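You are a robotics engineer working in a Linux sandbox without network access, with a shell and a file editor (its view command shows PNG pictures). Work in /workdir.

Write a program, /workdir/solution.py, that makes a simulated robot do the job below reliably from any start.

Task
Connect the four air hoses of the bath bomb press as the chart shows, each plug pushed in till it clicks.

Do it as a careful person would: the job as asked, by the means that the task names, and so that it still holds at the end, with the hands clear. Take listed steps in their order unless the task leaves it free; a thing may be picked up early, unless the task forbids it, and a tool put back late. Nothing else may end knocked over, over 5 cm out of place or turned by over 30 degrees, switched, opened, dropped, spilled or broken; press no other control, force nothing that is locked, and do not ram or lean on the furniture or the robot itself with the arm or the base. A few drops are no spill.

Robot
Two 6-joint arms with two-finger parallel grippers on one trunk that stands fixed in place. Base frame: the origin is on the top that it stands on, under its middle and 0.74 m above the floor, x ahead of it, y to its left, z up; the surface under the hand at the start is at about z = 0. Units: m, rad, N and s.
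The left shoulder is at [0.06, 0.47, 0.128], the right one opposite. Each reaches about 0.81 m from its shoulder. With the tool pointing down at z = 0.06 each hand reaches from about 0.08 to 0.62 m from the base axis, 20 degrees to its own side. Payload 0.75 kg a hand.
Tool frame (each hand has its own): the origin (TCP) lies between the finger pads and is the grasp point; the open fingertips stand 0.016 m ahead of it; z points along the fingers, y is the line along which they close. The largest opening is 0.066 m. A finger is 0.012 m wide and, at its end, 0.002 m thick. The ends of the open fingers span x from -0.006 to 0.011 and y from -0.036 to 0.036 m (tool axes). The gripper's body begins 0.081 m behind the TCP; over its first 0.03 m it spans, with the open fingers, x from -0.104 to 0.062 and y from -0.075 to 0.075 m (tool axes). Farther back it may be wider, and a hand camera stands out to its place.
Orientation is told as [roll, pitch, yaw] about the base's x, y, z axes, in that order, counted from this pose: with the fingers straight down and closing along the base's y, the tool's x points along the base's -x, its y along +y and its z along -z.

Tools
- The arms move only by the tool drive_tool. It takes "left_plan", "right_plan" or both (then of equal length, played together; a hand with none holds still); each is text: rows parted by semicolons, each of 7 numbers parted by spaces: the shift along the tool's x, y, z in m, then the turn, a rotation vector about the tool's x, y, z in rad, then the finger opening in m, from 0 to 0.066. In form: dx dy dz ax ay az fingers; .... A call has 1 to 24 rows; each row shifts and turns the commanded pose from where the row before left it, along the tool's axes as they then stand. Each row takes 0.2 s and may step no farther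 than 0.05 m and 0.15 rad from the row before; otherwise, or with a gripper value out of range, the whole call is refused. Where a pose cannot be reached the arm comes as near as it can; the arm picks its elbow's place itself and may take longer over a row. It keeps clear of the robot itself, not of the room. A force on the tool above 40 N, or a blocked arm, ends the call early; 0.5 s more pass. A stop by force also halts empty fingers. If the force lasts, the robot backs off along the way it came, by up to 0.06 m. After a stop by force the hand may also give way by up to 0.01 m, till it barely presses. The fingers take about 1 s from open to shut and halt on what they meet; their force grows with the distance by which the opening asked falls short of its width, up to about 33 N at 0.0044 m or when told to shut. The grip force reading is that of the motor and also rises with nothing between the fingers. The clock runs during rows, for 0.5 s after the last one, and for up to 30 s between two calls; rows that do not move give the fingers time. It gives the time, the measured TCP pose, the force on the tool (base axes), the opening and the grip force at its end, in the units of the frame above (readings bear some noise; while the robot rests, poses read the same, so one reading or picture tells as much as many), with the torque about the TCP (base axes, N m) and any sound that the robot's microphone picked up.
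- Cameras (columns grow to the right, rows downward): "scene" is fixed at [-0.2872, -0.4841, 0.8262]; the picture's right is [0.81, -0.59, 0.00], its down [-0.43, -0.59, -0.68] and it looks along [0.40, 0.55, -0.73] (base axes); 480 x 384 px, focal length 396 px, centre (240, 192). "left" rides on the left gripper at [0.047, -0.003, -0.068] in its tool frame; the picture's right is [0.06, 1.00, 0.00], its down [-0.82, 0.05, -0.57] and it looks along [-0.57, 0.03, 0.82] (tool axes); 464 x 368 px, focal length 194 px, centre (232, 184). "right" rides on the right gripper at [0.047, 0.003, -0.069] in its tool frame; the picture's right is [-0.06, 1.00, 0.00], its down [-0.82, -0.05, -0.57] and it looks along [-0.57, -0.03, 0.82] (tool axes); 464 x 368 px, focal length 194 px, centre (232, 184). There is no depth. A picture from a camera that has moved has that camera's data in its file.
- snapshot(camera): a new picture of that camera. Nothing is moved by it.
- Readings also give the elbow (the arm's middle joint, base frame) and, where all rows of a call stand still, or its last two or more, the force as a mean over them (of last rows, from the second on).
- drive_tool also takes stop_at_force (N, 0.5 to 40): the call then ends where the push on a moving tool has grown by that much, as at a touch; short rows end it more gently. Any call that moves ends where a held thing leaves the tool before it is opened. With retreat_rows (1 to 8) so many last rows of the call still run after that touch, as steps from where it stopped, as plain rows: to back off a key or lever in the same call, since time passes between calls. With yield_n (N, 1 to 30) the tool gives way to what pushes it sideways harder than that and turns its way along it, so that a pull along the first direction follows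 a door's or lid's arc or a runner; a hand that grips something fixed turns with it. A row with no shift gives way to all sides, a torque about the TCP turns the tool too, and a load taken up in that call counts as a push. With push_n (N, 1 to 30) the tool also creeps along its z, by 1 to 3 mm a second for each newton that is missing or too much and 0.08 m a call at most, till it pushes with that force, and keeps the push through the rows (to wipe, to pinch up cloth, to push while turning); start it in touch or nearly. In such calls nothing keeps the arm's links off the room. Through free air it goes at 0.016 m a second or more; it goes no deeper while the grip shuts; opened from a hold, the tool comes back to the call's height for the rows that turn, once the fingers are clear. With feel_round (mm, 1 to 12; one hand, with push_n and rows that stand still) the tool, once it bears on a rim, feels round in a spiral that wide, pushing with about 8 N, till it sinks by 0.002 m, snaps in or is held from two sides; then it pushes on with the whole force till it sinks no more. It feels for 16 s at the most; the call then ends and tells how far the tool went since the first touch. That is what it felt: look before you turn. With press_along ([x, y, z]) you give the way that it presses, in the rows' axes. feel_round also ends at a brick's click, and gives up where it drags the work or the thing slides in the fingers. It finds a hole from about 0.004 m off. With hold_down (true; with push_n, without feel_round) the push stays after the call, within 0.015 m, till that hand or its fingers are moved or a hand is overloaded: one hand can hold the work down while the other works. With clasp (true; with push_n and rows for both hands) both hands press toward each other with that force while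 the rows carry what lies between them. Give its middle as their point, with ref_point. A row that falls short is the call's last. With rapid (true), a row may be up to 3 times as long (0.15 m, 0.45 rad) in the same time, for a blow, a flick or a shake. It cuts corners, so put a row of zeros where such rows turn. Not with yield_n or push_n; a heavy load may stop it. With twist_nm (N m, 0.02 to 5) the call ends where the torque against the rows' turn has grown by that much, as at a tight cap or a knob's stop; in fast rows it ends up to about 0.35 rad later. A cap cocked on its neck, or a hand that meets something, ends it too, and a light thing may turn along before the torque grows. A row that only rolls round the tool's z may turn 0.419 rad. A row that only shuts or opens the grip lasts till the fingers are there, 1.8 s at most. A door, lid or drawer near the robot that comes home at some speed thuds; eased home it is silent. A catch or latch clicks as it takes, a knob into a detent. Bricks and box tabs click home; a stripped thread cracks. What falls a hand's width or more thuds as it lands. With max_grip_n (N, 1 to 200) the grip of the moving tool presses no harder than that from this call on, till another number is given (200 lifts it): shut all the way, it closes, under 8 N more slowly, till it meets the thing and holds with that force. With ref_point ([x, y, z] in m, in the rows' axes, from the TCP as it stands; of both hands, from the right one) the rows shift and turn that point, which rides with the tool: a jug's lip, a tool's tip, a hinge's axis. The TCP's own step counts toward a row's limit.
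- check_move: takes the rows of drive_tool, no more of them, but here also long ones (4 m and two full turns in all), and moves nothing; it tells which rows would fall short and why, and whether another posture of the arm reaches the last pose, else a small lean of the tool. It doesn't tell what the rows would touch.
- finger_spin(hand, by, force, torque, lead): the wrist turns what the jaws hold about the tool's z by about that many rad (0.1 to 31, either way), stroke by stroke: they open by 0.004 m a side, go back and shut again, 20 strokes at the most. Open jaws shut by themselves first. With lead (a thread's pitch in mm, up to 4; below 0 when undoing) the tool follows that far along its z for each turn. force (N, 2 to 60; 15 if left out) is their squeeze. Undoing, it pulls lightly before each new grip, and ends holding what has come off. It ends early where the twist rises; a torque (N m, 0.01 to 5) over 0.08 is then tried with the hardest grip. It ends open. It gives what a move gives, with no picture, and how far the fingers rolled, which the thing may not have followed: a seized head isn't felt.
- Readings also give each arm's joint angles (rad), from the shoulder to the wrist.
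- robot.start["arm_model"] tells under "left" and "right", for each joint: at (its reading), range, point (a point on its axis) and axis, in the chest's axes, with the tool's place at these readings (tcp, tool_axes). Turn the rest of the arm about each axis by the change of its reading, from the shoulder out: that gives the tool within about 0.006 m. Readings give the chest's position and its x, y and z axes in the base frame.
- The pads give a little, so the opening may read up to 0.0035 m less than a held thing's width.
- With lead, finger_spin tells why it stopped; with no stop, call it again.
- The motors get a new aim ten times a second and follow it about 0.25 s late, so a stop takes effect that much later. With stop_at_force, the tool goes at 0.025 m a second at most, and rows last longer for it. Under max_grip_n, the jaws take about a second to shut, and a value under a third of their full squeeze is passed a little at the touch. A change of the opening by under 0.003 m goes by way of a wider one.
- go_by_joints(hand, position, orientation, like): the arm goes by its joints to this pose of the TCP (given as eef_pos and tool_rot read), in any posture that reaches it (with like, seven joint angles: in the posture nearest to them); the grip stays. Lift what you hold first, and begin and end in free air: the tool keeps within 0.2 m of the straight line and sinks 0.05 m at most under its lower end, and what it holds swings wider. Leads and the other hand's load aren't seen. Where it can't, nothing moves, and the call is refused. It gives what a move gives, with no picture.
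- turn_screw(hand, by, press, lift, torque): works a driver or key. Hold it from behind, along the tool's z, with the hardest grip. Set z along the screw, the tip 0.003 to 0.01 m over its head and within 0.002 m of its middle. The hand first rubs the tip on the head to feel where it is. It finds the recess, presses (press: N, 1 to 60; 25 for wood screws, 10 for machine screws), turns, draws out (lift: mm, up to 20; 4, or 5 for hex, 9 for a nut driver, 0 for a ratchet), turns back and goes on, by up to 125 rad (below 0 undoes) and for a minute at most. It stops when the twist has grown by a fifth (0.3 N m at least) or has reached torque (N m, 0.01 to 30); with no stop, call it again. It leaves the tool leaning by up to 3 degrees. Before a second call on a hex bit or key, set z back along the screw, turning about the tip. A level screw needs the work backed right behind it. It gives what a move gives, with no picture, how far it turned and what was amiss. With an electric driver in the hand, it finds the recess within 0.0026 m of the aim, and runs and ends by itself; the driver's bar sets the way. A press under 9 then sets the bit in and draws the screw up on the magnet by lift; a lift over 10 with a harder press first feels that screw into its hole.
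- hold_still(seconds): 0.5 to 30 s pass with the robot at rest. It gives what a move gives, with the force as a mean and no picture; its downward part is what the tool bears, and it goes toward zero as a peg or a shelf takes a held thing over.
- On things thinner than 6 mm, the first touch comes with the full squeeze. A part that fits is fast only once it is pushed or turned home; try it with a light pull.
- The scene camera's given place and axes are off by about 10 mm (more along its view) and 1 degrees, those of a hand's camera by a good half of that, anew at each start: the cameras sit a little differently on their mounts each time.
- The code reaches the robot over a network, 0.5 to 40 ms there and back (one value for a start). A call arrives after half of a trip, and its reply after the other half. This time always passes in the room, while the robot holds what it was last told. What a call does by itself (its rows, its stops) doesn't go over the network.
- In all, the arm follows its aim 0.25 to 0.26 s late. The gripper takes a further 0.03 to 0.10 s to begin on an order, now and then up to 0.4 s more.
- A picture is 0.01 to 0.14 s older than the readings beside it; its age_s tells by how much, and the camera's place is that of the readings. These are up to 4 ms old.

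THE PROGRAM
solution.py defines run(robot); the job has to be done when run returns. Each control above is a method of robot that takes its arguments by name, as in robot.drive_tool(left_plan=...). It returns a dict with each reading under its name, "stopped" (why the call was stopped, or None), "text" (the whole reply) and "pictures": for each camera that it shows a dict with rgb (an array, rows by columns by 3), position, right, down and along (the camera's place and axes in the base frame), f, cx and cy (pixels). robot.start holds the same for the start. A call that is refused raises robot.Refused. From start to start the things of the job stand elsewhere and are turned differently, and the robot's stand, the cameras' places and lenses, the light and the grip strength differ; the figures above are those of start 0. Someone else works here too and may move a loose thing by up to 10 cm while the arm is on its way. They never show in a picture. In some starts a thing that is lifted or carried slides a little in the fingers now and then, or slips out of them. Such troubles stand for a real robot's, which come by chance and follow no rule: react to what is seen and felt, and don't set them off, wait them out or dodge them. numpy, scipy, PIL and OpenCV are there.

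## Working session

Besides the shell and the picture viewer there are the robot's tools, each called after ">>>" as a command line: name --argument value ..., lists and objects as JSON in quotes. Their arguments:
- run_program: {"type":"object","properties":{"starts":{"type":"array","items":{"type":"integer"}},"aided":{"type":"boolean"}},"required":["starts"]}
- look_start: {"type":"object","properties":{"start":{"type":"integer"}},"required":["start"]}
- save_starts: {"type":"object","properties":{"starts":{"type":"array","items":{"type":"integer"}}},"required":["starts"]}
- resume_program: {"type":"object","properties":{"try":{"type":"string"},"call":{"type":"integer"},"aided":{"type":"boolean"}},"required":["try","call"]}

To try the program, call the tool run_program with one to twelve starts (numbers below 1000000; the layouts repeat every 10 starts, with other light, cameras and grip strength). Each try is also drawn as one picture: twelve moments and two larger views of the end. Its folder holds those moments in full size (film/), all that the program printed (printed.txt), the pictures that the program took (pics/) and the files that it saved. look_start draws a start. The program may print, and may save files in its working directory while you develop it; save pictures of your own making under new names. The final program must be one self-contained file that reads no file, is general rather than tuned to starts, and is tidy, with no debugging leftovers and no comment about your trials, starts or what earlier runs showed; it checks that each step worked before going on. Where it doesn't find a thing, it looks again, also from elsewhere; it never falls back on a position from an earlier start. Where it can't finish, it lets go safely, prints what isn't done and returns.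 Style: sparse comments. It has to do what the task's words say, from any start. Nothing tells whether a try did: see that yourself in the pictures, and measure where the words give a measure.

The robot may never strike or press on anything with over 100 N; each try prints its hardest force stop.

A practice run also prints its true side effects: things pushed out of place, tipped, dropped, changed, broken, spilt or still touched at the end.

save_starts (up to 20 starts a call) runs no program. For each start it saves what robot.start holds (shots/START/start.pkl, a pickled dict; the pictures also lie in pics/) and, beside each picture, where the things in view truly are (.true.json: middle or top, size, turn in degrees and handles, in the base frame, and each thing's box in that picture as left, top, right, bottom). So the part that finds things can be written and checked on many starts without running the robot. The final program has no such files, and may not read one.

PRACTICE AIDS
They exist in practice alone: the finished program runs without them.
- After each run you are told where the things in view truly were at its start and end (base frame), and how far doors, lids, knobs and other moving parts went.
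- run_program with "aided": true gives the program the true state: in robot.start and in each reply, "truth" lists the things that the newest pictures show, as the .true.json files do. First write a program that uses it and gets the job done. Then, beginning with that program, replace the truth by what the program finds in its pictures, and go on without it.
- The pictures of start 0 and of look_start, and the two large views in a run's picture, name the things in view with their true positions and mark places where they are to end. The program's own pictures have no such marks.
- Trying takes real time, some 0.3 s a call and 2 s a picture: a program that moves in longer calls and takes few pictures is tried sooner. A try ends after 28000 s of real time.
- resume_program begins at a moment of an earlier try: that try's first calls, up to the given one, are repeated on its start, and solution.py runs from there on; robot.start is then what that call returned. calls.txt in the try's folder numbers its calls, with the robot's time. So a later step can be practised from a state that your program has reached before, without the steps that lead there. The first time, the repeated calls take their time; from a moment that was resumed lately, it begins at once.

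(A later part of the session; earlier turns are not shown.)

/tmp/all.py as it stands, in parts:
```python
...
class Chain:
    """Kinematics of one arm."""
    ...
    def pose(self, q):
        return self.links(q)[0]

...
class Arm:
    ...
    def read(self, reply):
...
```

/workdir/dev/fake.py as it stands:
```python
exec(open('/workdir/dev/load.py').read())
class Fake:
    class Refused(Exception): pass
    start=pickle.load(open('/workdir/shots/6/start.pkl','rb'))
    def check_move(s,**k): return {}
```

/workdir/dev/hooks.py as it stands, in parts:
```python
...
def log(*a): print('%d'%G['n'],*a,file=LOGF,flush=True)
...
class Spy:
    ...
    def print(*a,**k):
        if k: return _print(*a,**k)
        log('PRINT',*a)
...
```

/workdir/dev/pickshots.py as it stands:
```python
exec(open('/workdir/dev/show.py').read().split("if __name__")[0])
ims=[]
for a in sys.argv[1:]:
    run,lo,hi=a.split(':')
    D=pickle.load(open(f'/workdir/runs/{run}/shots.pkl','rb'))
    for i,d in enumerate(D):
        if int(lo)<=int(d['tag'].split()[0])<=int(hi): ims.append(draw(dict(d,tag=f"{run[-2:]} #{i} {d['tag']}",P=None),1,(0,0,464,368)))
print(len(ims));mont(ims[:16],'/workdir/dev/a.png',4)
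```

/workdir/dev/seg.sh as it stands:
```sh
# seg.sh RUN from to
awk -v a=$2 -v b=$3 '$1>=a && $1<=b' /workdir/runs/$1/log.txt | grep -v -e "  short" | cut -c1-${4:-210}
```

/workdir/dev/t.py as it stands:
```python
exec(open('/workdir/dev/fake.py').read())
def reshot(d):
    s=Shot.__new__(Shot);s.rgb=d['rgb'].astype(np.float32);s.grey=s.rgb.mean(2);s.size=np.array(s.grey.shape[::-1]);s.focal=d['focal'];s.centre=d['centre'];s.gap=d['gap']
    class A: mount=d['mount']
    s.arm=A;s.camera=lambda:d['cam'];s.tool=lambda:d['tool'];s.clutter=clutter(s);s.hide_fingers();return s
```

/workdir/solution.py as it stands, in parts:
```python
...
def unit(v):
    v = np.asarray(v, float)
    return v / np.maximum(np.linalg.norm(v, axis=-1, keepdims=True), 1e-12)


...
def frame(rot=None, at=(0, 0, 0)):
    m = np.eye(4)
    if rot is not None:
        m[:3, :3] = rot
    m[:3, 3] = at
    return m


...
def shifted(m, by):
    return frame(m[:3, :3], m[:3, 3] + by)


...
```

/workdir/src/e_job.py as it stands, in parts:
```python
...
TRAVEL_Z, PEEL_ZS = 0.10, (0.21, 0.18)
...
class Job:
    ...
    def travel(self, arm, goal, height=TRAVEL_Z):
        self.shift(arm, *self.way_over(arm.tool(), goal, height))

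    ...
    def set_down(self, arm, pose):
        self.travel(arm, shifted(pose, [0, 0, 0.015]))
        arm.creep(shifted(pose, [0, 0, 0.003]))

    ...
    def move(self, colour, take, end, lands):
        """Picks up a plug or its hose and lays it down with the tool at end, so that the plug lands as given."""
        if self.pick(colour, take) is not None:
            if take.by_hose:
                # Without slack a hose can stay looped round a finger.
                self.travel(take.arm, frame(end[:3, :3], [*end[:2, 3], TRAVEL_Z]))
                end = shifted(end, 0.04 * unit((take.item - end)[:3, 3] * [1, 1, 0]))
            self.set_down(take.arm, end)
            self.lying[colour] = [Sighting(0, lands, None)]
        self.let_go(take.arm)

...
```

>>> run_program --starts '[3100,3210,3320,3436,3546,3656,3768,3878,3985,4095,4103,4212]'

```text
start 3100: the program ran to its end; ended at 776 s after 693 calls; force stops 0; side effects: none; picture: runs/040_start3100/film.png
truly, at the start (base frame, m): black air hose middle [0.102, -0.077, 0.005]; black hose plug middle [0.078, 0.042, 0.007], turned 1.0 degrees; black hose plug middle [0.119, 0.042, 0.007], turned 0.0 degrees; yellow air hose middle [0.154, -0.113, 0.004]; yellow hose plug middle [0.157, 0.005, 0.007], turned -8.0 degrees; yellow hose plug middle [0.196, -0.002, 0.007], turned -8.0 degrees; red air hose middle [0.119, -0.015, 0.004]; red hose plug middle [0.11, 0.134, 0.007], turned -2.0 degrees; red hose plug middle [0.15, 0.132, 0.007], turned -2.0 degrees; blue air hose middle [0.155, -0.278, 0.003]; blue hose plug middle [0.055, -0.313, 0.008], turned 102.0 degrees; blue hose plug middle [0.049, -0.272, 0.007], turned 98.0 degrees; bath bomb press middle [0.355, 0.013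, 0.144], turned -89.0 degrees; kitchen roll middle [0.384, 0.44, 0.115], turned 110.0 degrees
truly, at the end (base frame, m): black air hose middle [0.212, 0.213, 0.017]; black hose plug middle [0.25, 0.236, 0.045], turned -91.0 degrees; black hose plug middle [0.252, 0.146, 0.045], turned -89.0 degrees; yellow air hose middle [0.212, -0.013, 0.025]; yellow hose plug middle [0.254, 0.096, 0.045], turned 90.0 degrees; yellow hose plug middle [0.255, 0.016, 0.045], turned -88.0 degrees; red air hose middle [0.211, -0.101, 0.024]; red hose plug middle [0.256, -0.028, 0.045], turned 91.0 degrees; red hose plug middle [0.259, -0.208, 0.045], turned -89.0 degrees; blue air hose middle [0.162, -0.132, 0.021]; blue hose plug middle [0.257, -0.073, 0.046], turned -90.0 degrees; blue hose plug middle [0.257, -0.154, 0.045], turned -89.0 degrees; kitchen roll middle [0.384, 0.44, 0.115], turned 110.0 degrees; bath bomb press middle [0.355, 0.013, 0.144], turned -89.0 degrees
seated 8 cpu 42

start 3210: the program ran to its end; ended at 1273 s after 1088 calls; force stops 0; side effects: none; picture: runs/040_start3210/film.png
truly, at the start (base frame, m): black air hose middle [0.102, -0.077, 0.005]; black hose plug middle [0.119, 0.042, 0.007], turned 0.0 degrees; yellow air hose middle [0.154, -0.113, 0.004]; yellow hose plug middle [0.157, 0.005, 0.007], turned -8.0 degrees; yellow hose plug middle [0.196, -0.002, 0.007], turned -8.0 degrees; red air hose middle [0.119, -0.015, 0.004]; red hose plug middle [0.15, 0.132, 0.007], turned -2.0 degrees; blue air hose middle [0.155, -0.278, 0.003]; blue hose plug middle [0.055, -0.313, 0.008], turned 102.0 degrees; blue hose plug middle [0.049, -0.272, 0.007], turned 98.0 degrees; bath bomb press middle [0.355, 0.013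, 0.144], turned -89.0 degrees; kitchen roll middle [0.384, 0.44, 0.115], turned 110.0 degrees
truly, at the end (base frame, m): black air hose middle [0.219, 0.187, 0.02]; black hose plug middle [0.251, 0.236, 0.045], turned 86.0 degrees; black hose plug middle [0.252, 0.147, 0.045], turned -89.0 degrees; yellow air hose middle [0.159, 0.02, 0.014]; yellow hose plug middle [0.253, 0.096, 0.045], turned -83.0 degrees; yellow hose plug middle [0.255, 0.016, 0.045], turned -82.0 degrees; red air hose middle [0.203, -0.092, 0.024]; red hose plug middle [0.258, -0.208, 0.045], turned 91.0 degrees; red hose plug middle [0.256, -0.028, 0.045], turned -89.0 degrees; blue air hose middle [0.163, -0.131, 0.021]; blue hose plug middle [0.257, -0.074, 0.046], turned -89.0 degrees; blue hose plug middle [0.258, -0.153, 0.045], turned -88.0 degrees; kitchen roll middle [0.384, 0.44, 0.115], turned 110.0 degrees; box lid middle [0.394, 0.59, 0.057], turned -95.0 degrees; gift box middle [0.394, 0.59, 0.029], turned -95.0 degrees; box lid middle [0.284, 0.72, 0.057], turned -86.0 degrees
seated 8 cpu 57

start 3320: the program ran to its end; ended at 1058 s after 944 calls; force stops 0; side effects: none; picture: runs/040_start3320/film.png
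truly, at the start (base frame, m): black air hose middle [0.102, -0.077, 0.005]; black hose plug middle [0.078, 0.042, 0.007], turned 1.0 degrees; black hose plug middle [0.119, 0.042, 0.007], turned 0.0 degrees; yellow air hose middle [0.154, -0.113, 0.004]; yellow hose plug middle [0.157, 0.004, 0.007], turned -8.0 degrees; yellow hose plug middle [0.196, -0.002, 0.007], turned -8.0 degrees; red air hose middle [0.119, -0.015, 0.004]; red hose plug middle [0.11, 0.134, 0.007], turned -2.0 degrees; red hose plug middle [0.15, 0.132, 0.007], turned -2.0 degrees; blue air hose middle [0.155, -0.278, 0.003]; blue hose plug middle [0.055, -0.313, 0.008], turned 102.0 degrees; blue hose plug middle [0.049, -0.272, 0.007], turned 98.0 degrees; bath bomb press middle [0.355, 0.016, 0.144], turned -89.0 degrees; kitchen roll middle [0.384, 0.44, 0.115], turned 110.0 degrees
truly, at the end (base frame, m): black air hose middle [0.215, 0.213, 0.017]; black hose plug middle [0.251, 0.238, 0.045], turned 92.0 degrees; black hose plug middle [0.253, 0.149, 0.045], turned -89.0 degrees; yellow air hose middle [0.165, 0.012, 0.018]; yellow hose plug middle [0.254, 0.098, 0.045], turned -86.0 degrees; yellow hose plug middle [0.256, 0.019, 0.045], turned -87.0 degrees; red air hose middle [0.182, -0.163, 0.019]; red hose plug middle [0.256, -0.026, 0.045], turned -89.0 degrees; red hose plug middle [0.259, -0.206, 0.045], turned 91.0 degrees; blue air hose middle [0.189, -0.114, 0.029]; blue hose plug middle [0.257, -0.072, 0.045], turned 92.0 degrees; blue hose plug middle [0.259, -0.151, 0.045], turned -90.0 degrees; kitchen roll middle [0.384, 0.44, 0.115], turned 110.0 degrees; box lid middle [0.394, 0.59, 0.057], turned -95.0 degrees; gift box middle [0.394, 0.59, 0.029], turned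 -95.0 degrees; bath bomb press middle [0.355, 0.016, 0.144], turned -89.0 degrees
seated 8 cpu 46

start 3436: the program ran to its end; ended at 695 s after 576 calls; force stops 0; side effects: none; picture: runs/040_start3436/film.png
truly, at the start (base frame, m): black air hose middle [0.139, 0.051, 0.005]; black hose plug middle [0.155, 0.169, 0.007], turned -15.0 degrees; black hose plug middle [0.193, 0.159, 0.007], turned -15.0 degrees; yellow air hose middle [0.175, -0.038, 0.006]; yellow hose plug middle [0.204, 0.076, 0.007], turned -22.0 degrees; yellow hose plug middle [0.241, 0.061, 0.007], turned -22.0 degrees; red air hose middle [0.134, 0.01, 0.004]; red hose plug middle [0.101, 0.156, 0.007], turned 21.0 degrees; blue air hose middle [0.197, -0.298, 0.003]; blue hose plug middle [0.091, -0.296, 0.007], turned 80.0 degrees; blue hose plug middle [0.1, -0.254, 0.007], turned 78.0 degrees; kitchen roll middle [0.434, 0.49, 0.115], turned 110.0 degrees; bath bomb press middle [0.411, 0.084, 0.144], turned -93.0 degrees
truly, at the end (base frame, m): black air hose middle [0.231, 0.22, 0.021]; black hose plug middle [0.325, 0.314, 0.045], turned -92.0 degrees; black hose plug middle [0.319, 0.225, 0.045], turned -92.0 degrees; yellow air hose middle [0.234, 0.079, 0.02]; yellow hose plug middle [0.316, 0.175, 0.045], turned -93.0 degrees; yellow hose plug middle [0.311, 0.095, 0.045], turned -93.0 degrees; red air hose middle [0.186, -0.059, 0.02]; red hose plug middle [0.309, 0.05, 0.045], turned -93.0 degrees; red hose plug middle [0.298, -0.13, 0.045], turned -89.0 degrees; blue air hose middle [0.206, -0.041, 0.023]; blue hose plug middle [0.306, 0.005, 0.045], turned -94.0 degrees; blue hose plug middle [0.301, -0.075, 0.045], turned -93.0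 degrees; kitchen roll middle [0.434, 0.49, 0.115], turned 110.0 degrees; bath bomb press middle [0.411, 0.084, 0.144], turned -93.0 degrees; box lid middle [0.444, 0.64, 0.057], turned -95.0 degrees; gift box middle [0.444, 0.64, 0.029], turned -95.0 degrees
seated 8 cpu 37

start 3546: the program ran to its end; ended at 786 s after 673 calls; force stops 1, the hardest at 48 N; side effects: none; picture: runs/040_start3546/film.png
truly, at the start (base frame, m): black air hose middle [0.139, 0.051, 0.005]; black hose plug middle [0.155, 0.169, 0.007], turned -15.0 degrees; black hose plug middle [0.193, 0.159, 0.007], turned -15.0 degrees; yellow air hose middle [0.175, -0.038, 0.006]; yellow hose plug middle [0.204, 0.076, 0.007], turned -22.0 degrees; yellow hose plug middle [0.241, 0.061, 0.007], turned -22.0 degrees; red air hose middle [0.134, 0.01, 0.004]; red hose plug middle [0.063, 0.142, 0.007], turned 22.0 degrees; red hose plug middle [0.101, 0.156, 0.007], turned 21.0 degrees; blue air hose middle [0.197, -0.298, 0.003]; blue hose plug middle [0.091, -0.296, 0.007], turned 80.0 degrees; blue hose plug middle [0.1, -0.254, 0.007], turned 78.0 degrees; bath bomb press middle [0.411, 0.084, 0.144], turned -93.0 degrees; kitchen roll middle [0.434, 0.49, 0.115], turned 110.0 degrees
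truly, at the end (base frame, m): black air hose middle [0.233, 0.217, 0.021]; black hose plug middle [0.319, 0.225, 0.045], turned -91.0 degrees; yellow air hose middle [0.227, 0.083, 0.021]; yellow hose plug middle [0.315, 0.175, 0.045], turned -93.0 degrees; yellow hose plug middle [0.311, 0.095, 0.045], turned -93.0 degrees; red air hose middle [0.172, -0.026, 0.02]; red hose plug middle [0.309, 0.05, 0.045], turned 82.0 degrees; red hose plug middle [0.298, -0.13, 0.045], turned -93.0 degrees; blue air hose middle [0.207, -0.048, 0.027]; blue hose plug middle [0.306, 0.005, 0.045], turned -94.0 degrees; blue hose plug middle [0.301, -0.075, 0.045], turned -93.0 degrees; kitchen roll middle [0.434, 0.49, 0.115], turned 110.0 degrees; bath bomb press middle [0.411, 0.084, 0.144], turned -93.0 degrees; box lid middle [0.444, 0.64, 0.057], turned -95.0 degrees; gift box middle [0.444, 0.64, 0.029], turned -95.0 degrees
seated 8 cpu 42

start 3656: the program ran to its end; ended at 1040 s after 885 calls; force stops 0; side effects: none; picture: runs/040_start3656/film.png
truly, at the start (base frame, m): black air hose middle [0.139, 0.051, 0.005]; black hose plug middle [0.155, 0.169, 0.007], turned -15.0 degrees; black hose plug middle [0.193, 0.159, 0.007], turned -15.0 degrees; yellow air hose middle [0.175, -0.038, 0.006]; yellow hose plug middle [0.204, 0.076, 0.007], turned -22.0 degrees; yellow hose plug middle [0.241, 0.061, 0.007], turned -22.0 degrees; red air hose middle [0.134, 0.01, 0.004]; red hose plug middle [0.063, 0.142, 0.007], turned 22.0 degrees; red hose plug middle [0.101, 0.156, 0.007], turned 21.0 degrees; blue air hose middle [0.197, -0.298, 0.003]; blue hose plug middle [0.091, -0.296, 0.007], turned 80.0 degrees; blue hose plug middle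 [0.1, -0.254, 0.007], turned 78.0 degrees; kitchen roll middle [0.434, 0.49, 0.115], turned 110.0 degrees; box lid middle [0.444, 0.64, 0.057], turned -95.0 degrees; bath bomb press middle [0.411, 0.084, 0.144], turned -93.0 degrees; gift box middle [0.444, 0.64, 0.029], turned -95.0 degrees
truly, at the end (base frame, m): black air hose middle [0.26, 0.202, 0.021]; black hose plug middle [0.325, 0.314, 0.045], turned -92.0 degrees; black hose plug middle [0.319, 0.225, 0.045], turned -92.0 degrees; yellow air hose middle [0.238, 0.072, 0.022]; yellow hose plug middle [0.316, 0.175, 0.045], turned -93.0 degrees; yellow hose plug middle [0.311, 0.095, 0.045], turned -93.0 degrees; red air hose middle [0.218, -0.053, 0.02]; red hose plug middle [0.298, -0.13, 0.045], turned 86.0 degrees; red hose plug middle [0.309, 0.05, 0.045], turned 86.0 degrees; blue air hose middle [0.206, -0.043, 0.023]; blue hose plug middle [0.306, 0.005, 0.045], turned -92.0 degrees; blue hose plug middle [0.301, -0.075, 0.045], turned -94.0 degrees; kitchen roll middle [0.434, 0.49, 0.115], turned 110.0 degrees; bath bomb press middle [0.411, 0.084, 0.144], turned -93.0 degrees; box lid middle [0.444, 0.64, 0.057], turned -95.0 degrees; gift box middle [0.444, 0.64, 0.029], turned -95.0 degrees
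seated 8 cpu 48

start 3768: the program ran to its end; ended at 985 s after 939 calls; force stops 0; side effects: none; picture: runs/040_start3768/film.png
truly, at the start (base frame, m): black air hose middle [0.132, 0.041, 0.003]; black hose plug middle [0.105, 0.158, 0.007], turned 5.0 degrees; black hose plug middle [0.144, 0.161, 0.007], turned 5.0 degrees; yellow air hose middle [0.168, 0.09, 0.007]; yellow hose plug middle [0.197, 0.205, 0.007], turned -26.0 degrees; yellow hose plug middle [0.233, 0.188, 0.007], turned -26.0 degrees; red air hose middle [0.082, -0.092, 0.003]; red hose plug middle [0.059, 0.056, 0.007], turned 1.0 degrees; red hose plug middle [0.099, 0.057, 0.007], turned 1.0 degrees; blue air hose middle [0.156, -0.276, 0.003]; blue hose plug middle [0.055, -0.257, 0.007], turned 73.0 degrees; blue hose plug middle [0.057, -0.241, 0.007], turned 78.0 degrees; kitchen roll middle [0.434, 0.49, 0.115], turned 110.0 degrees; bath bomb press middle [0.38, 0.045, 0.144], turned -92.0 degrees
truly, at the end (base frame, m): black air hose middle [0.214, 0.182, 0.015]; black hose plug middle [0.287, 0.273, 0.045], turned -92.0 degrees; black hose plug middle [0.284, 0.183, 0.045], turned -92.0 degrees; yellow air hose middle [0.199, 0.071, 0.024]; yellow hose plug middle [0.283, 0.133, 0.045], turned 93.0 degrees; yellow hose plug middle [0.28, 0.053, 0.045], turned 89.0 degrees; red air hose middle [0.142, -0.097, 0.013]; red hose plug middle [0.279, 0.008, 0.045], turned -92.0 degrees; red hose plug middle [0.274, -0.171, 0.045], turned -90.0 degrees; blue air hose middle [0.178, -0.083, 0.022]; blue hose plug middle [0.278, -0.037, 0.045], turned -91.0 degrees; blue hose plug middle [0.275, -0.116, 0.045], turned -92.0 degrees; kitchen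 roll middle [0.434, 0.49, 0.115], turned 110.0 degrees; box lid middle [0.444, 0.64, 0.057], turned -95.0 degrees; bath bomb press middle [0.38, 0.045, 0.144], turned -92.0 degrees; gift box middle [0.444, 0.64, 0.029], turned -95.0 degrees
seated 8 cpu 53

start 3878: the program ran to its end; ended at 1080 s after 961 calls; force stops 0; side effects: none; picture: runs/040_start3878/film.png
truly, at the start (base frame, m): black air hose middle [0.132, 0.041, 0.003]; black hose plug middle [0.105, 0.158, 0.007], turned 5.0 degrees; black hose plug middle [0.144, 0.161, 0.007], turned 5.0 degrees; yellow air hose middle [0.168, 0.09, 0.007]; yellow hose plug middle [0.197, 0.205, 0.007], turned -26.0 degrees; yellow hose plug middle [0.233, 0.188, 0.007], turned -26.0 degrees; red air hose middle [0.082, -0.092, 0.003]; red hose plug middle [0.059, 0.056, 0.007], turned 1.0 degrees; red hose plug middle [0.099, 0.057, 0.007], turned 1.0 degrees; blue air hose middle [0.156, -0.276, 0.003]; blue hose plug middle [0.055, -0.257, 0.007], turned 73.0 degrees; blue hose plug middle [0.057, -0.241, 0.007], turned 78.0 degrees; bath bomb press middle [0.38, 0.045, 0.144], turned -92.0 degrees; kitchen roll middle [0.434, 0.49, 0.115], turned 110.0 degrees
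truly, at the end (base frame, m): black air hose middle [0.214, 0.178, 0.024]; black hose plug middle [0.287, 0.273, 0.045], turned 89.0 degrees; black hose plug middle [0.283, 0.184, 0.045], turned -92.0 degrees; yellow air hose middle [0.178, 0.106, 0.025]; yellow hose plug middle [0.283, 0.133, 0.045], turned -92.0 degrees; yellow hose plug middle [0.28, 0.053, 0.045], turned -92.0 degrees; red air hose middle [0.139, -0.089, 0.014]; red hose plug middle [0.279, 0.008, 0.045], turned -91.0 degrees; red hose plug middle [0.274, -0.171, 0.045], turned -78.0 degrees; blue air hose middle [0.245, -0.051, 0.02]; blue hose plug middle [0.275, -0.116, 0.045], turned 88.0 degrees; blue hose plug middle [0.278, -0.036, 0.046], turned -103.0 degrees; kitchen roll middle [0.434, 0.49, 0.115], turned 110.0 degrees; box lid middle [0.444, 0.64, 0.057], turned -95.0 degrees; bath bomb press middle [0.38, 0.045, 0.144], turned -92.0 degrees; gift box middle [0.444, 0.64, 0.029], turned -95.0 degrees
seated 8 cpu 52

start 3985: the program ran to its end; ended at 931 s after 752 calls; force stops 0; side effects: none; picture: runs/040_start3985/film.png
truly, at the start (base frame, m): black air hose middle [0.11, 0.0, 0.003]; black hose plug middle [0.152, 0.114, 0.007], turned -29.0 degrees; black hose plug middle [0.186, 0.094, 0.007], turned -29.0 degrees; yellow air hose middle [0.242, -0.235, 0.004]; yellow hose plug middle [0.207, -0.122, 0.007], turned 9.0 degrees; yellow hose plug middle [0.247, -0.116, 0.007], turned 9.0 degrees; red air hose middle [0.061, -0.227, 0.003]; red hose plug middle [0.059, -0.079, 0.011], turned 0.0 degrees; red hose plug middle [0.102, -0.082, 0.008], turned -7.0 degrees; blue air hose middle [0.189, -0.301, 0.004]; blue hose plug middle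 [0.093, -0.349, 0.007], turned 108.0 degrees; blue hose plug middle [0.088, -0.318, 0.007], turned 115.0 degrees; bath bomb press middle [0.387, -0.033, 0.144], turned -89.0 degrees; kitchen roll middle [0.434, 0.39, 0.115], turned 110.0 degrees
truly, at the end (base frame, m): black air hose middle [0.173, 0.129, 0.017]; black hose plug middle [0.282, 0.189, 0.045], turned -88.0 degrees; black hose plug middle [0.284, 0.1, 0.045], turned -84.0 degrees; yellow air hose middle [0.179, -0.003, 0.018]; yellow hose plug middle [0.285, 0.05, 0.045], turned -86.0 degrees; yellow hose plug middle [0.287, -0.03, 0.045], turned -87.0 degrees; red air hose middle [0.154, -0.17, 0.013]; red hose plug middle [0.288, -0.075, 0.045], turned -88.0 degrees; red hose plug middle [0.293, -0.255, 0.045], turned -88.0 degrees; blue air hose middle [0.215, -0.135, 0.026]; blue hose plug middle [0.29, -0.121, 0.045], turned -88.0 degrees; blue hose plug middle [0.291, -0.2, 0.045], turned -89.0 degrees; kitchen roll middle [0.434, 0.39, 0.115], turned 110.0 degrees; bath bomb press middle [0.387, -0.033, 0.144], turned -89.0 degrees
seated 8 cpu 43

start 4095: the program ran to its end; ended at 776 s after 650 calls; force stops 0; side effects: none; picture: runs/040_start4095/film.png
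truly, at the start (base frame, m): black air hose middle [0.11, 0.0, 0.003]; black hose plug middle [0.152, 0.114, 0.007], turned -29.0 degrees; black hose plug middle [0.186, 0.094, 0.007], turned -29.0 degrees; yellow air hose middle [0.242, -0.235, 0.004]; yellow hose plug middle [0.207, -0.122, 0.007], turned 9.0 degrees; yellow hose plug middle [0.247, -0.116, 0.007], turned 9.0 degrees; red air hose middle [0.061, -0.227, 0.003]; red hose plug middle [0.059, -0.079, 0.011], turned 0.0 degrees; red hose plug middle [0.102, -0.082, 0.008], turned -7.0 degrees; blue air hose middle [0.189, -0.301, 0.004]; blue hose plug middle [0.093, -0.349, 0.007], turned 108.0 degrees; blue hose plug middle [0.088, -0.318, 0.007], turned 115.0 degrees; bath bomb press middle [0.387, -0.033, 0.144], turned -89.0 degrees; kitchen roll middle [0.434, 0.39, 0.115], turned 110.0 degrees
truly, at the end (base frame, m): black air hose middle [0.171, 0.129, 0.02]; black hose plug middle [0.282, 0.189, 0.045], turned -88.0 degrees; black hose plug middle [0.284, 0.1, 0.045], turned -87.0 degrees; yellow air hose middle [0.179, -0.004, 0.018]; yellow hose plug middle [0.285, 0.05, 0.045], turned -88.0 degrees; yellow hose plug middle [0.287, -0.03, 0.045], turned -87.0 degrees; red air hose middle [0.154, -0.17, 0.014]; red hose plug middle [0.288, -0.075, 0.045], turned -88.0 degrees; red hose plug middle [0.293, -0.255, 0.045], turned -87.0 degrees; blue air hose middle [0.212, -0.139, 0.028]; blue hose plug middle [0.29, -0.12, 0.045], turned 92.0 degrees; blue hose plug middle [0.292, -0.2, 0.045], turned -89.0 degrees; kitchen roll middle [0.434, 0.39, 0.115], turned 110.0 degrees; bath bomb press middle [0.387, -0.033, 0.144], turned -89.0 degrees
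seated 8 cpu 38

start 4103: the program ran to its end; ended at 781 s after 660 calls; force stops 0; side effects: none; picture: runs/040_start4103/film.png
truly, at the start (base frame, m): black air hose middle [0.207, 0.107, 0.003]; black hose plug middle [0.162, 0.221, 0.007], turned 11.0 degrees; black hose plug middle [0.202, 0.226, 0.007], turned 12.0 degrees; yellow air hose middle [0.222, -0.08, 0.007]; yellow hose plug middle [0.177, 0.033, 0.008], turned 20.0 degrees; yellow hose plug middle [0.219, 0.034, 0.009], turned 1.0 degrees; red air hose middle [0.159, 0.028, 0.003]; red hose plug middle [0.072, 0.148, 0.007], turned 32.0 degrees; red hose plug middle [0.106, 0.169, 0.007], turned 32.0 degrees; blue air hose middle [0.183, -0.297, 0.003]; blue hose plug middle [0.082, -0.266, 0.007], turned 64.0 degrees; blue hose plug middle [0.102, -0.228, 0.007], turned 63.0 degrees; kitchen roll middle [0.434, 0.49, 0.115], turned 110.0 degrees; bath bomb press middle [0.379, 0.07, 0.144], turned -86.0 degrees; box lid middle [0.444, 0.64, 0.057], turned -95.0 degrees; gift box middle [0.444, 0.64, 0.029], turned -95.0 degrees
truly, at the end (base frame, m): black air hose middle [0.171, 0.196, 0.018]; black hose plug middle [0.263, 0.287, 0.045], turned -84.0 degrees; black hose plug middle [0.27, 0.197, 0.045], turned -84.0 degrees; yellow air hose middle [0.169, 0.077, 0.022]; yellow hose plug middle [0.273, 0.147, 0.045], turned -86.0 degrees; yellow hose plug middle [0.28, 0.067, 0.045], turned -85.0 degrees; red air hose middle [0.177, -0.068, 0.023]; red hose plug middle [0.283, 0.022, 0.045], turned -84.0 degrees; red hose plug middle [0.296, -0.157, 0.045], turned -86.0 degrees; blue air hose middle [0.196, -0.086, 0.022]; blue hose plug middle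 [0.286, -0.022, 0.046], turned -87.0 degrees; blue hose plug middle [0.292, -0.102, 0.045], turned -86.0 degrees; kitchen roll middle [0.434, 0.49, 0.115], turned 110.0 degrees; bath bomb press middle [0.379, 0.07, 0.144], turned -86.0 degrees; box lid middle [0.444, 0.64, 0.057], turned -95.0 degrees; gift box middle [0.444, 0.64, 0.029], turned -95.0 degrees
seated 8 cpu 39

start 4212: the program ran to its end; ended at 726 s after 643 calls; force stops 0; side effects: none; picture: runs/040_start4212/film.png
truly, at the start (base frame, m): black air hose middle [0.211, -0.057, 0.003]; black hose plug middle [0.145, 0.042, 0.007], turned 26.0 degrees; black hose plug middle [0.181, 0.06, 0.007], turned 26.0 degrees; yellow air hose middle [0.192, -0.133, 0.005]; yellow hose plug middle [0.199, -0.016, 0.007], turned -8.0 degrees; yellow hose plug middle [0.241, -0.024, 0.007], turned -8.0 degrees; red air hose middle [0.035, -0.191, 0.003]; red hose plug middle [0.07, -0.047, 0.007], turned -19.0 degrees; red hose plug middle [0.108, -0.06, 0.007], turned -19.0 degrees; blue air hose middle [0.195, -0.323, 0.003]; blue hose plug middle [0.094, -0.354, 0.007], turned 99.0 degrees; blue hose plug middle [0.089, -0.312, 0.007], turned 97.0 degrees; bath bomb press middle [0.38, 0.011, 0.144], turned -88.0 degrees; kitchen roll middle [0.434, 0.39, 0.115], turned 110.0 degrees
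truly, at the end (base frame, m): black air hose middle [0.182, 0.144, 0.016]; black hose plug middle [0.273, 0.233, 0.045], turned -87.0 degrees; black hose plug middle [0.276, 0.143, 0.045], turned -87.0 degrees; yellow air hose middle [0.168, 0.037, 0.021]; yellow hose plug middle [0.278, 0.093, 0.045], turned -88.0 degrees; yellow hose plug middle [0.281, 0.013, 0.045], turned -88.0 degrees; red air hose middle [0.147, -0.13, 0.015]; red hose plug middle [0.282, -0.032, 0.045], turned -89.0 degrees; red hose plug middle [0.289, -0.212, 0.045], turned -87.0 degrees; blue air hose middle [0.21, -0.129, 0.025]; blue hose plug middle [0.284, -0.077, 0.045], turned -87.0 degrees; blue hose plug middle [0.287, -0.157, 0.045], turned -88.0 degrees; kitchen roll middle [0.434, 0.39, 0.115], turned 110.0 degrees; box lid middle [0.444, 0.54, 0.057], turned -95.0 degrees; gift box middle [0.444, 0.54, 0.029], turned -95.0 degrees; box lid middle [0.334, 0.67, 0.057], turned -86.0 degrees
seated 8 cpu 39
```

```bash
cd /workdir && grep -E "PRINT|HEARD.*(pop|thud)|STOPPED|pick None|insert False|pushed False|HAUL" runs/040_*/log.txt | grep -v -E "clicked|All four" | sed 's/runs.040_start//; s/.log.txt//' | cut -c1-170; grep -n "STOPPED" -B14 -A8 runs/040_start3546/log.txt | cut -c1-160; cat > dev/x5.py <<'E'
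import re,glob,sys,numpy as np
np.set_printoptions(precision=1,suppress=True)
out=[]
for f in sorted(glob.glob('runs/%s*/log.txt'%sys.argv[1])):
    L=open(f).read().split('\n')
    for i,l in enumerate(L):
        if 'pushed True' in l and 'bear' in L[i-1] and 'bear' in L[i-2]:
            a,b=[[float(x) for x in re.findall(r'-?\d+\.\d*',L[k])] for k in (i-2,i-1)]
            out.append([a[0],b[0],b[0]-a[0],b[6],np.linalg.norm(b[6:9])])
o=np.array(out);print(len(o))
for p in (0,10,50,90,100): print(p,np.percentile(o,p,axis=0))
E
python3 dev/x5.py 040
```

```text
3210:377 pick None 0.0352 [-1.3 -9.1  5.8]
3210:394 pick None 0.0301 [0.8 1.7 3.1]
3210:591 PRINT red plug for ram DOWN: the plug sits badly in the fingers
3210:670 pick None 0.0 [-4.3 -2.7 18.2]
3546:219   pushed False
3546:332 STOPPED stopped in row 4 (right hand): the force on the tool passed its limit at 48 N (the readings are from after the stop); the commanded pose is now the measu
3546:332 PRINT red stuck: stopped in row 4 (right hand): the force on the tool passed its limit at 48 N (the readings are from after the stop); the commanded pose is now 
3546:334   HAUL 0.0024 12
3656:394 pick None 0.0 [-1.3  1.1 15.3]
3656:537   HAUL 0.0135 0 0 0 0 1 0 0 2 6 -1 -1 -2 -2 -2 -4 -1 -2 -4 -3 -3
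3656:642 HEARD pop
3656:643   pushed False
3878:681 PRINT blue plug for valve B: the plug sits badly in the fingers
3878:843 pick None 0.0296 [-0.3 -0.1  3.2]
3985:452 pick None 0.0047 [-2.9  5.6 20. ]
3985:488 pick None 0.0301 [ 0.2 -1.1  3.2]
4103:190   pushed False
178-307   pinned None 13 (210.0 -57.0 7.4 y112 p0.0)
179-307 DRAW OUT
180-309 take right (129.3 -202.6 3.0 y75 p0.0) 0 0 hose 0.0
181-311   hose #48 0.92 (129.3 -202.6 3.0 y75 p0.0)
182-312     creep [ 0.1  0.1 -1.2 -0.  -0.2  0.3] [0.1 0.3 3. ]
183-313   hose #49 0.96 (129.3 -202.6 3.0 y75 p0.0)
184-314     creep [ 0.2  0.5  0.5 -0.1  0.   0. ] [-0.7  0.4 -3.7]
185-314   room 0.24 [3.  2.5] 15.0
186-316     creep [ 0.5  0.7  0.5 -0.  -0.1 -0.1] [0.9 0.8 3.8]
187-317     creep [-0.9  0.4  0.6  0.  -0.1 -0. ] [1.7 1.1 6.3]
188-318     bear [-180.3 -366.   -44.6   -1.3    1.9   79.7] [-0.6 -1.2 13.5]
189-319 pick (x6.6 y-3.7 z14.1 tilt0.0 yaw-0.0) 0.0024 [-2.4  1.2 13.8]
190-326     guarded 0.0022 0 -1 -2 -3 -3 -5 -5
191-331     guarded 0.0022 -3 -5 -4 -3 -4
192:332 STOPPED stopped in row 4 (right hand): the force on the tool passed its limit at 48 N (the readings are from after the stop); the commanded pose is now 
193-332 PRINT red stuck: stopped in row 4 (right hand): the force on the tool passed its limit at 48 N (the readings are from after the stop); the commanded pos
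194-334   HAUL 0.0024 12
195-337     guarded 0.0264 -2 -3
196-352     guarded 0.0264 -2 -2 -2 -2 -2 -4 -2 -1 -1 -1 -3 -3 -4 -4 -4
197-365 PRESS AT (324.1 84.4 0.0 y-4 p0.0)
198-369   fit #54 (326.3 309.5 45.2 y-3 p-0.0) 0.72 []
199-369   fit #54 (326.1 309.4 45.2 y-3 p0.2) 0.74 []
200-369 checked 0 True
96
0 [  9.6  10.6  -0.5 -19.4  10.6]
10 [ 11.   11.5  -0.2 -16.8  13.3]
50 [ 11.9  12.3   0.2 -14.6  15.1]
90 [ 12.8  13.1   1.1 -11.8  17.3]
100 [13.5 13.7  2.1 -7.2 22.8]
```

```bash
cd /workdir && bash dev/seg.sh 040_start3656 622 668 150 | grep -v guarded; cat > dev/x6.py <<'E'
exec(open('/workdir/dev/t.py').read())
D=pickle.load(open('runs/040_start3546/data.pkl','rb'))
np.set_printoptions(precision=1,suppress=True)
for d in D:
    if 326<=d[7]<=338: print(d[7],d[1],Chain(Fake.start,d[0]).pose(d[3])[:3,3]*1e3,d[4])
E
python3 dev/x6.py; python3 dev/pickshots.py 040_start3546:296:362
```

```text
627     creep [-0.2 -1.  -4.1 -0.5  0.1  0.3] [ 2.1  7.  -1.7]
628   fit #76 (x4.8 y-0.0 z11.0 tilt28.7 yaw-0.1) from (x5.2 y-0.0 z11.3 tilt28.4 yaw0.0) (276.4 47.3 39.8 y-4 p-0.4) 0.96 []
628   port [ 1.5  0.1 -0.3]
628   held (x4.8 y-0.0 z11.0 tilt28.7 yaw-0.1) 
629     creep [ 0.4 -1.7 -0.7 -0.3  0.1 -0.1] [ -3.2 -11.4  -0.5]
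634     creep [-0.7 -0.6 -1.4  0.  -0.  -0.4] [ 3.8 11.4 -0.7]
634   at mouth [-3.6 -0.3 -1.4  0.  -0.  -0.4]
635     creep [-2.2  0.6 -1.6  0.3 -0.   0. ] [-3.7 -6.4  0.6]
636     bear [ 2.2 -0.3 -0.3 -0.1  0.3 -0.1] [ -7.2 -15.   -1.1]
637     bear [ 5.5 -0.5 -0.6 -0.3  0.2 -0.2] [ -9.4 -14.1  -1.7]
638     bear [ 6.9 -0.9 -0.4 -0.4  0.2 -0.1] [-9.3 -2.3  1. ]
639     bear [ 7.5 -0.9 -0.5 -0.3  0.2 -0.1] [-11.5   1.8   3.3]
640 HEARD snap
640     bear [11.8 -1.3 -0.2  0.1  0.1 -0.3] [-10.8   7.6   2.7]
642 HEARD pop
642     bear [-29.3  12.7  -1.8  -0.7   1.2   3.4] [-1.7  0.  -1.2]
643   pushed False
645     creep [-2.2  0.1 -3.  -0.7  0.2  0.1] [ 2.5  8.9 -3.8]
646     creep [-1.6  2.7  1.1  0.4 -0.5  0.7] [ 3.6 14.8 -2. ]
648     creep [ 0.  -1.3  5.   0.1  0.   0. ] [-1.7 -9.  -0.1]
649   fit #77 (x4.9 y0.0 z10.9 tilt28.0 yaw-0.6) from (x4.8 y-0.0 z11.0 tilt28.7 yaw-0.1) (276.4 47.1 48.5 y-5 p0.6) 1.00 []
649   port [ 0.5 -0.1 -0. ]
649   held (x4.9 y0.0 z10.9 tilt28.0 yaw-0.6) 
650     creep [ 0.5 -0.9  1.4  0.1  0.1 -0.1] [ -3.  -11.2   0. ]
653     creep [-0.5  0.2 -0.5 -0.  -0.1 -0.1] [0.7 1.7 1.8]
653   at mouth [-3.5  0.5 -0.5 -0.  -0.1 -0.1]
654     creep [-1.4  0.5 -2.2 -0.2  0.2 -0.2] [ -4.  -13.3   0.1]
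655     bear [ 2.8 -0.  -2.1 -0.1  0.2 -0.2] [-2.3  3.   2.1]
656     bear [ 6.7 -0.8 -2.  -0.   0.1  0. ] [-3.2  3.1 -0.3]
657     bear [ 7.  -1.1 -1.7 -0.1  0.5  0.2] [-10.7 -13.   -4.8]
658     bear [ 7.3 -1.  -1.8 -0.2  0.5  0.2] [-11.2 -11.2  -5.8]
659     bear [ 7.7 -1.1 -1.8 -0.2  0.5  0.2] [-12.1  -6.2  -6.4]
660     bear [ 8.4 -1.5 -0.9 -0.1  0.4  0. ] [-16.8 -11.9  -8.9]
661 HEARD snap
661     bear [12.7 -1.7 -0.9  0.  -0.1 -0.4] [-16.9  -9.5  -9.4]
663     bear [12.4 -0.6 -0.6 -0.1 -0.5 -0.2] [ 8.  -4.8 -1.5]
664     bear [12.6 -1.4 -1.1  0.2  0.  -0.3] [-13.3   3.4  -0.4]
665   pushed True
665 insert True
665 PRINT red plug clicked into valve A
326 haul [  95.1 -297.2  102.1] [1.7 4.8 1.1]
327 haul [  99.  -282.2   98.6] [-2.4 -5.2 -2.6]
328 haul [ 103.9 -264.2   98.5] [-1.4 -4.4 -1.2]
329 haul [ 105.1 -260.1   80.7] [-0.8  0.6  3.1]
330 haul [ 105.2 -259.3   58. ] [-2.   1.4  3.9]
331 haul [ 105.9 -259.1   35.4] [-0.7  0.7  3.2]
333 haul [ 110.  -243.9   32.1] [ 0.5 -4.1 19.3]
334 haul [ 108.5 -249.5   32. ] [1.1 0.6 2.5]
335 grip [ 110.1 -250.    32.3] [ 1.1 -0.3  2.5]
336 haul [ 108.2 -254.4   55.5] [ 1.2 -0.3 -5.4]
337 haul [ 107.3 -256.    81.8] [-0.5 -0.5 -4.2]
338 haul [ 105.9 -259.4   96.8] [ 2.  -1.2 -4.6]
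8
```

View /workdir/dev/a.png

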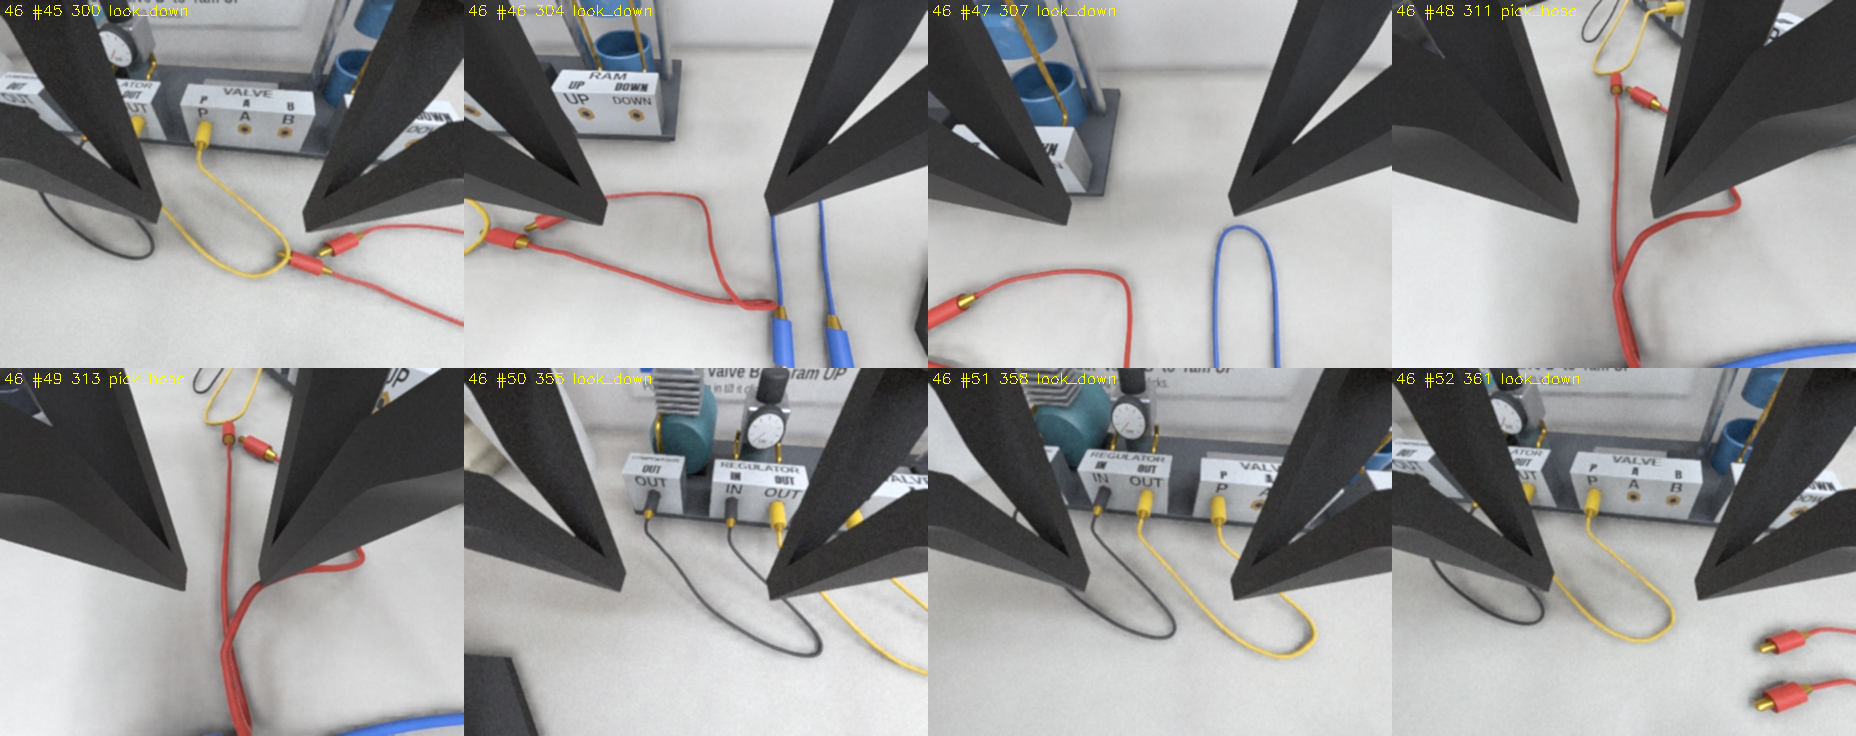

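```bash
cd /workdir && python3 - <<'E'
p='/workdir/src/e_job.py'
s=open(p).read()
old='''                # Without slack a hose can stay looped round a finger.
                self.travel(take.arm, frame(end[:3, :3], [*end[:2, 3], TRAVEL_Z]))
                end = shifted(end, 0.04 * unit((take.item - end)[:3, 3] * [1, 1, 0]))
            self.set_down(take.arm, end)
'''
new='''                # The hose gets slack so that it comes off the fingers, which stay above any lying plug.
                slack = 0.04 * unit((take.item - end)[:3, 3] * [1, 1, 0])
                self.travel(take.arm, frame(end[:3, :3], [*end[:2, 3], TRAVEL_Z]))
                self.travel(take.arm, shifted(end, slack + [0, 0, 0.016]))
            else:
                self.set_down(take.arm, end)
'''
assert old in s
open(p,'w').write(s.replace(old,new))
E
cat src/*.py > solution.py; awk 'length>120{print FILENAME": "FNR}' solution.py; python3 -c "import ast;ast.parse(open('/workdir/solution.py').read())"; rm -rf src_v9; cp -r src src_v9
```

```text
(no output)
```

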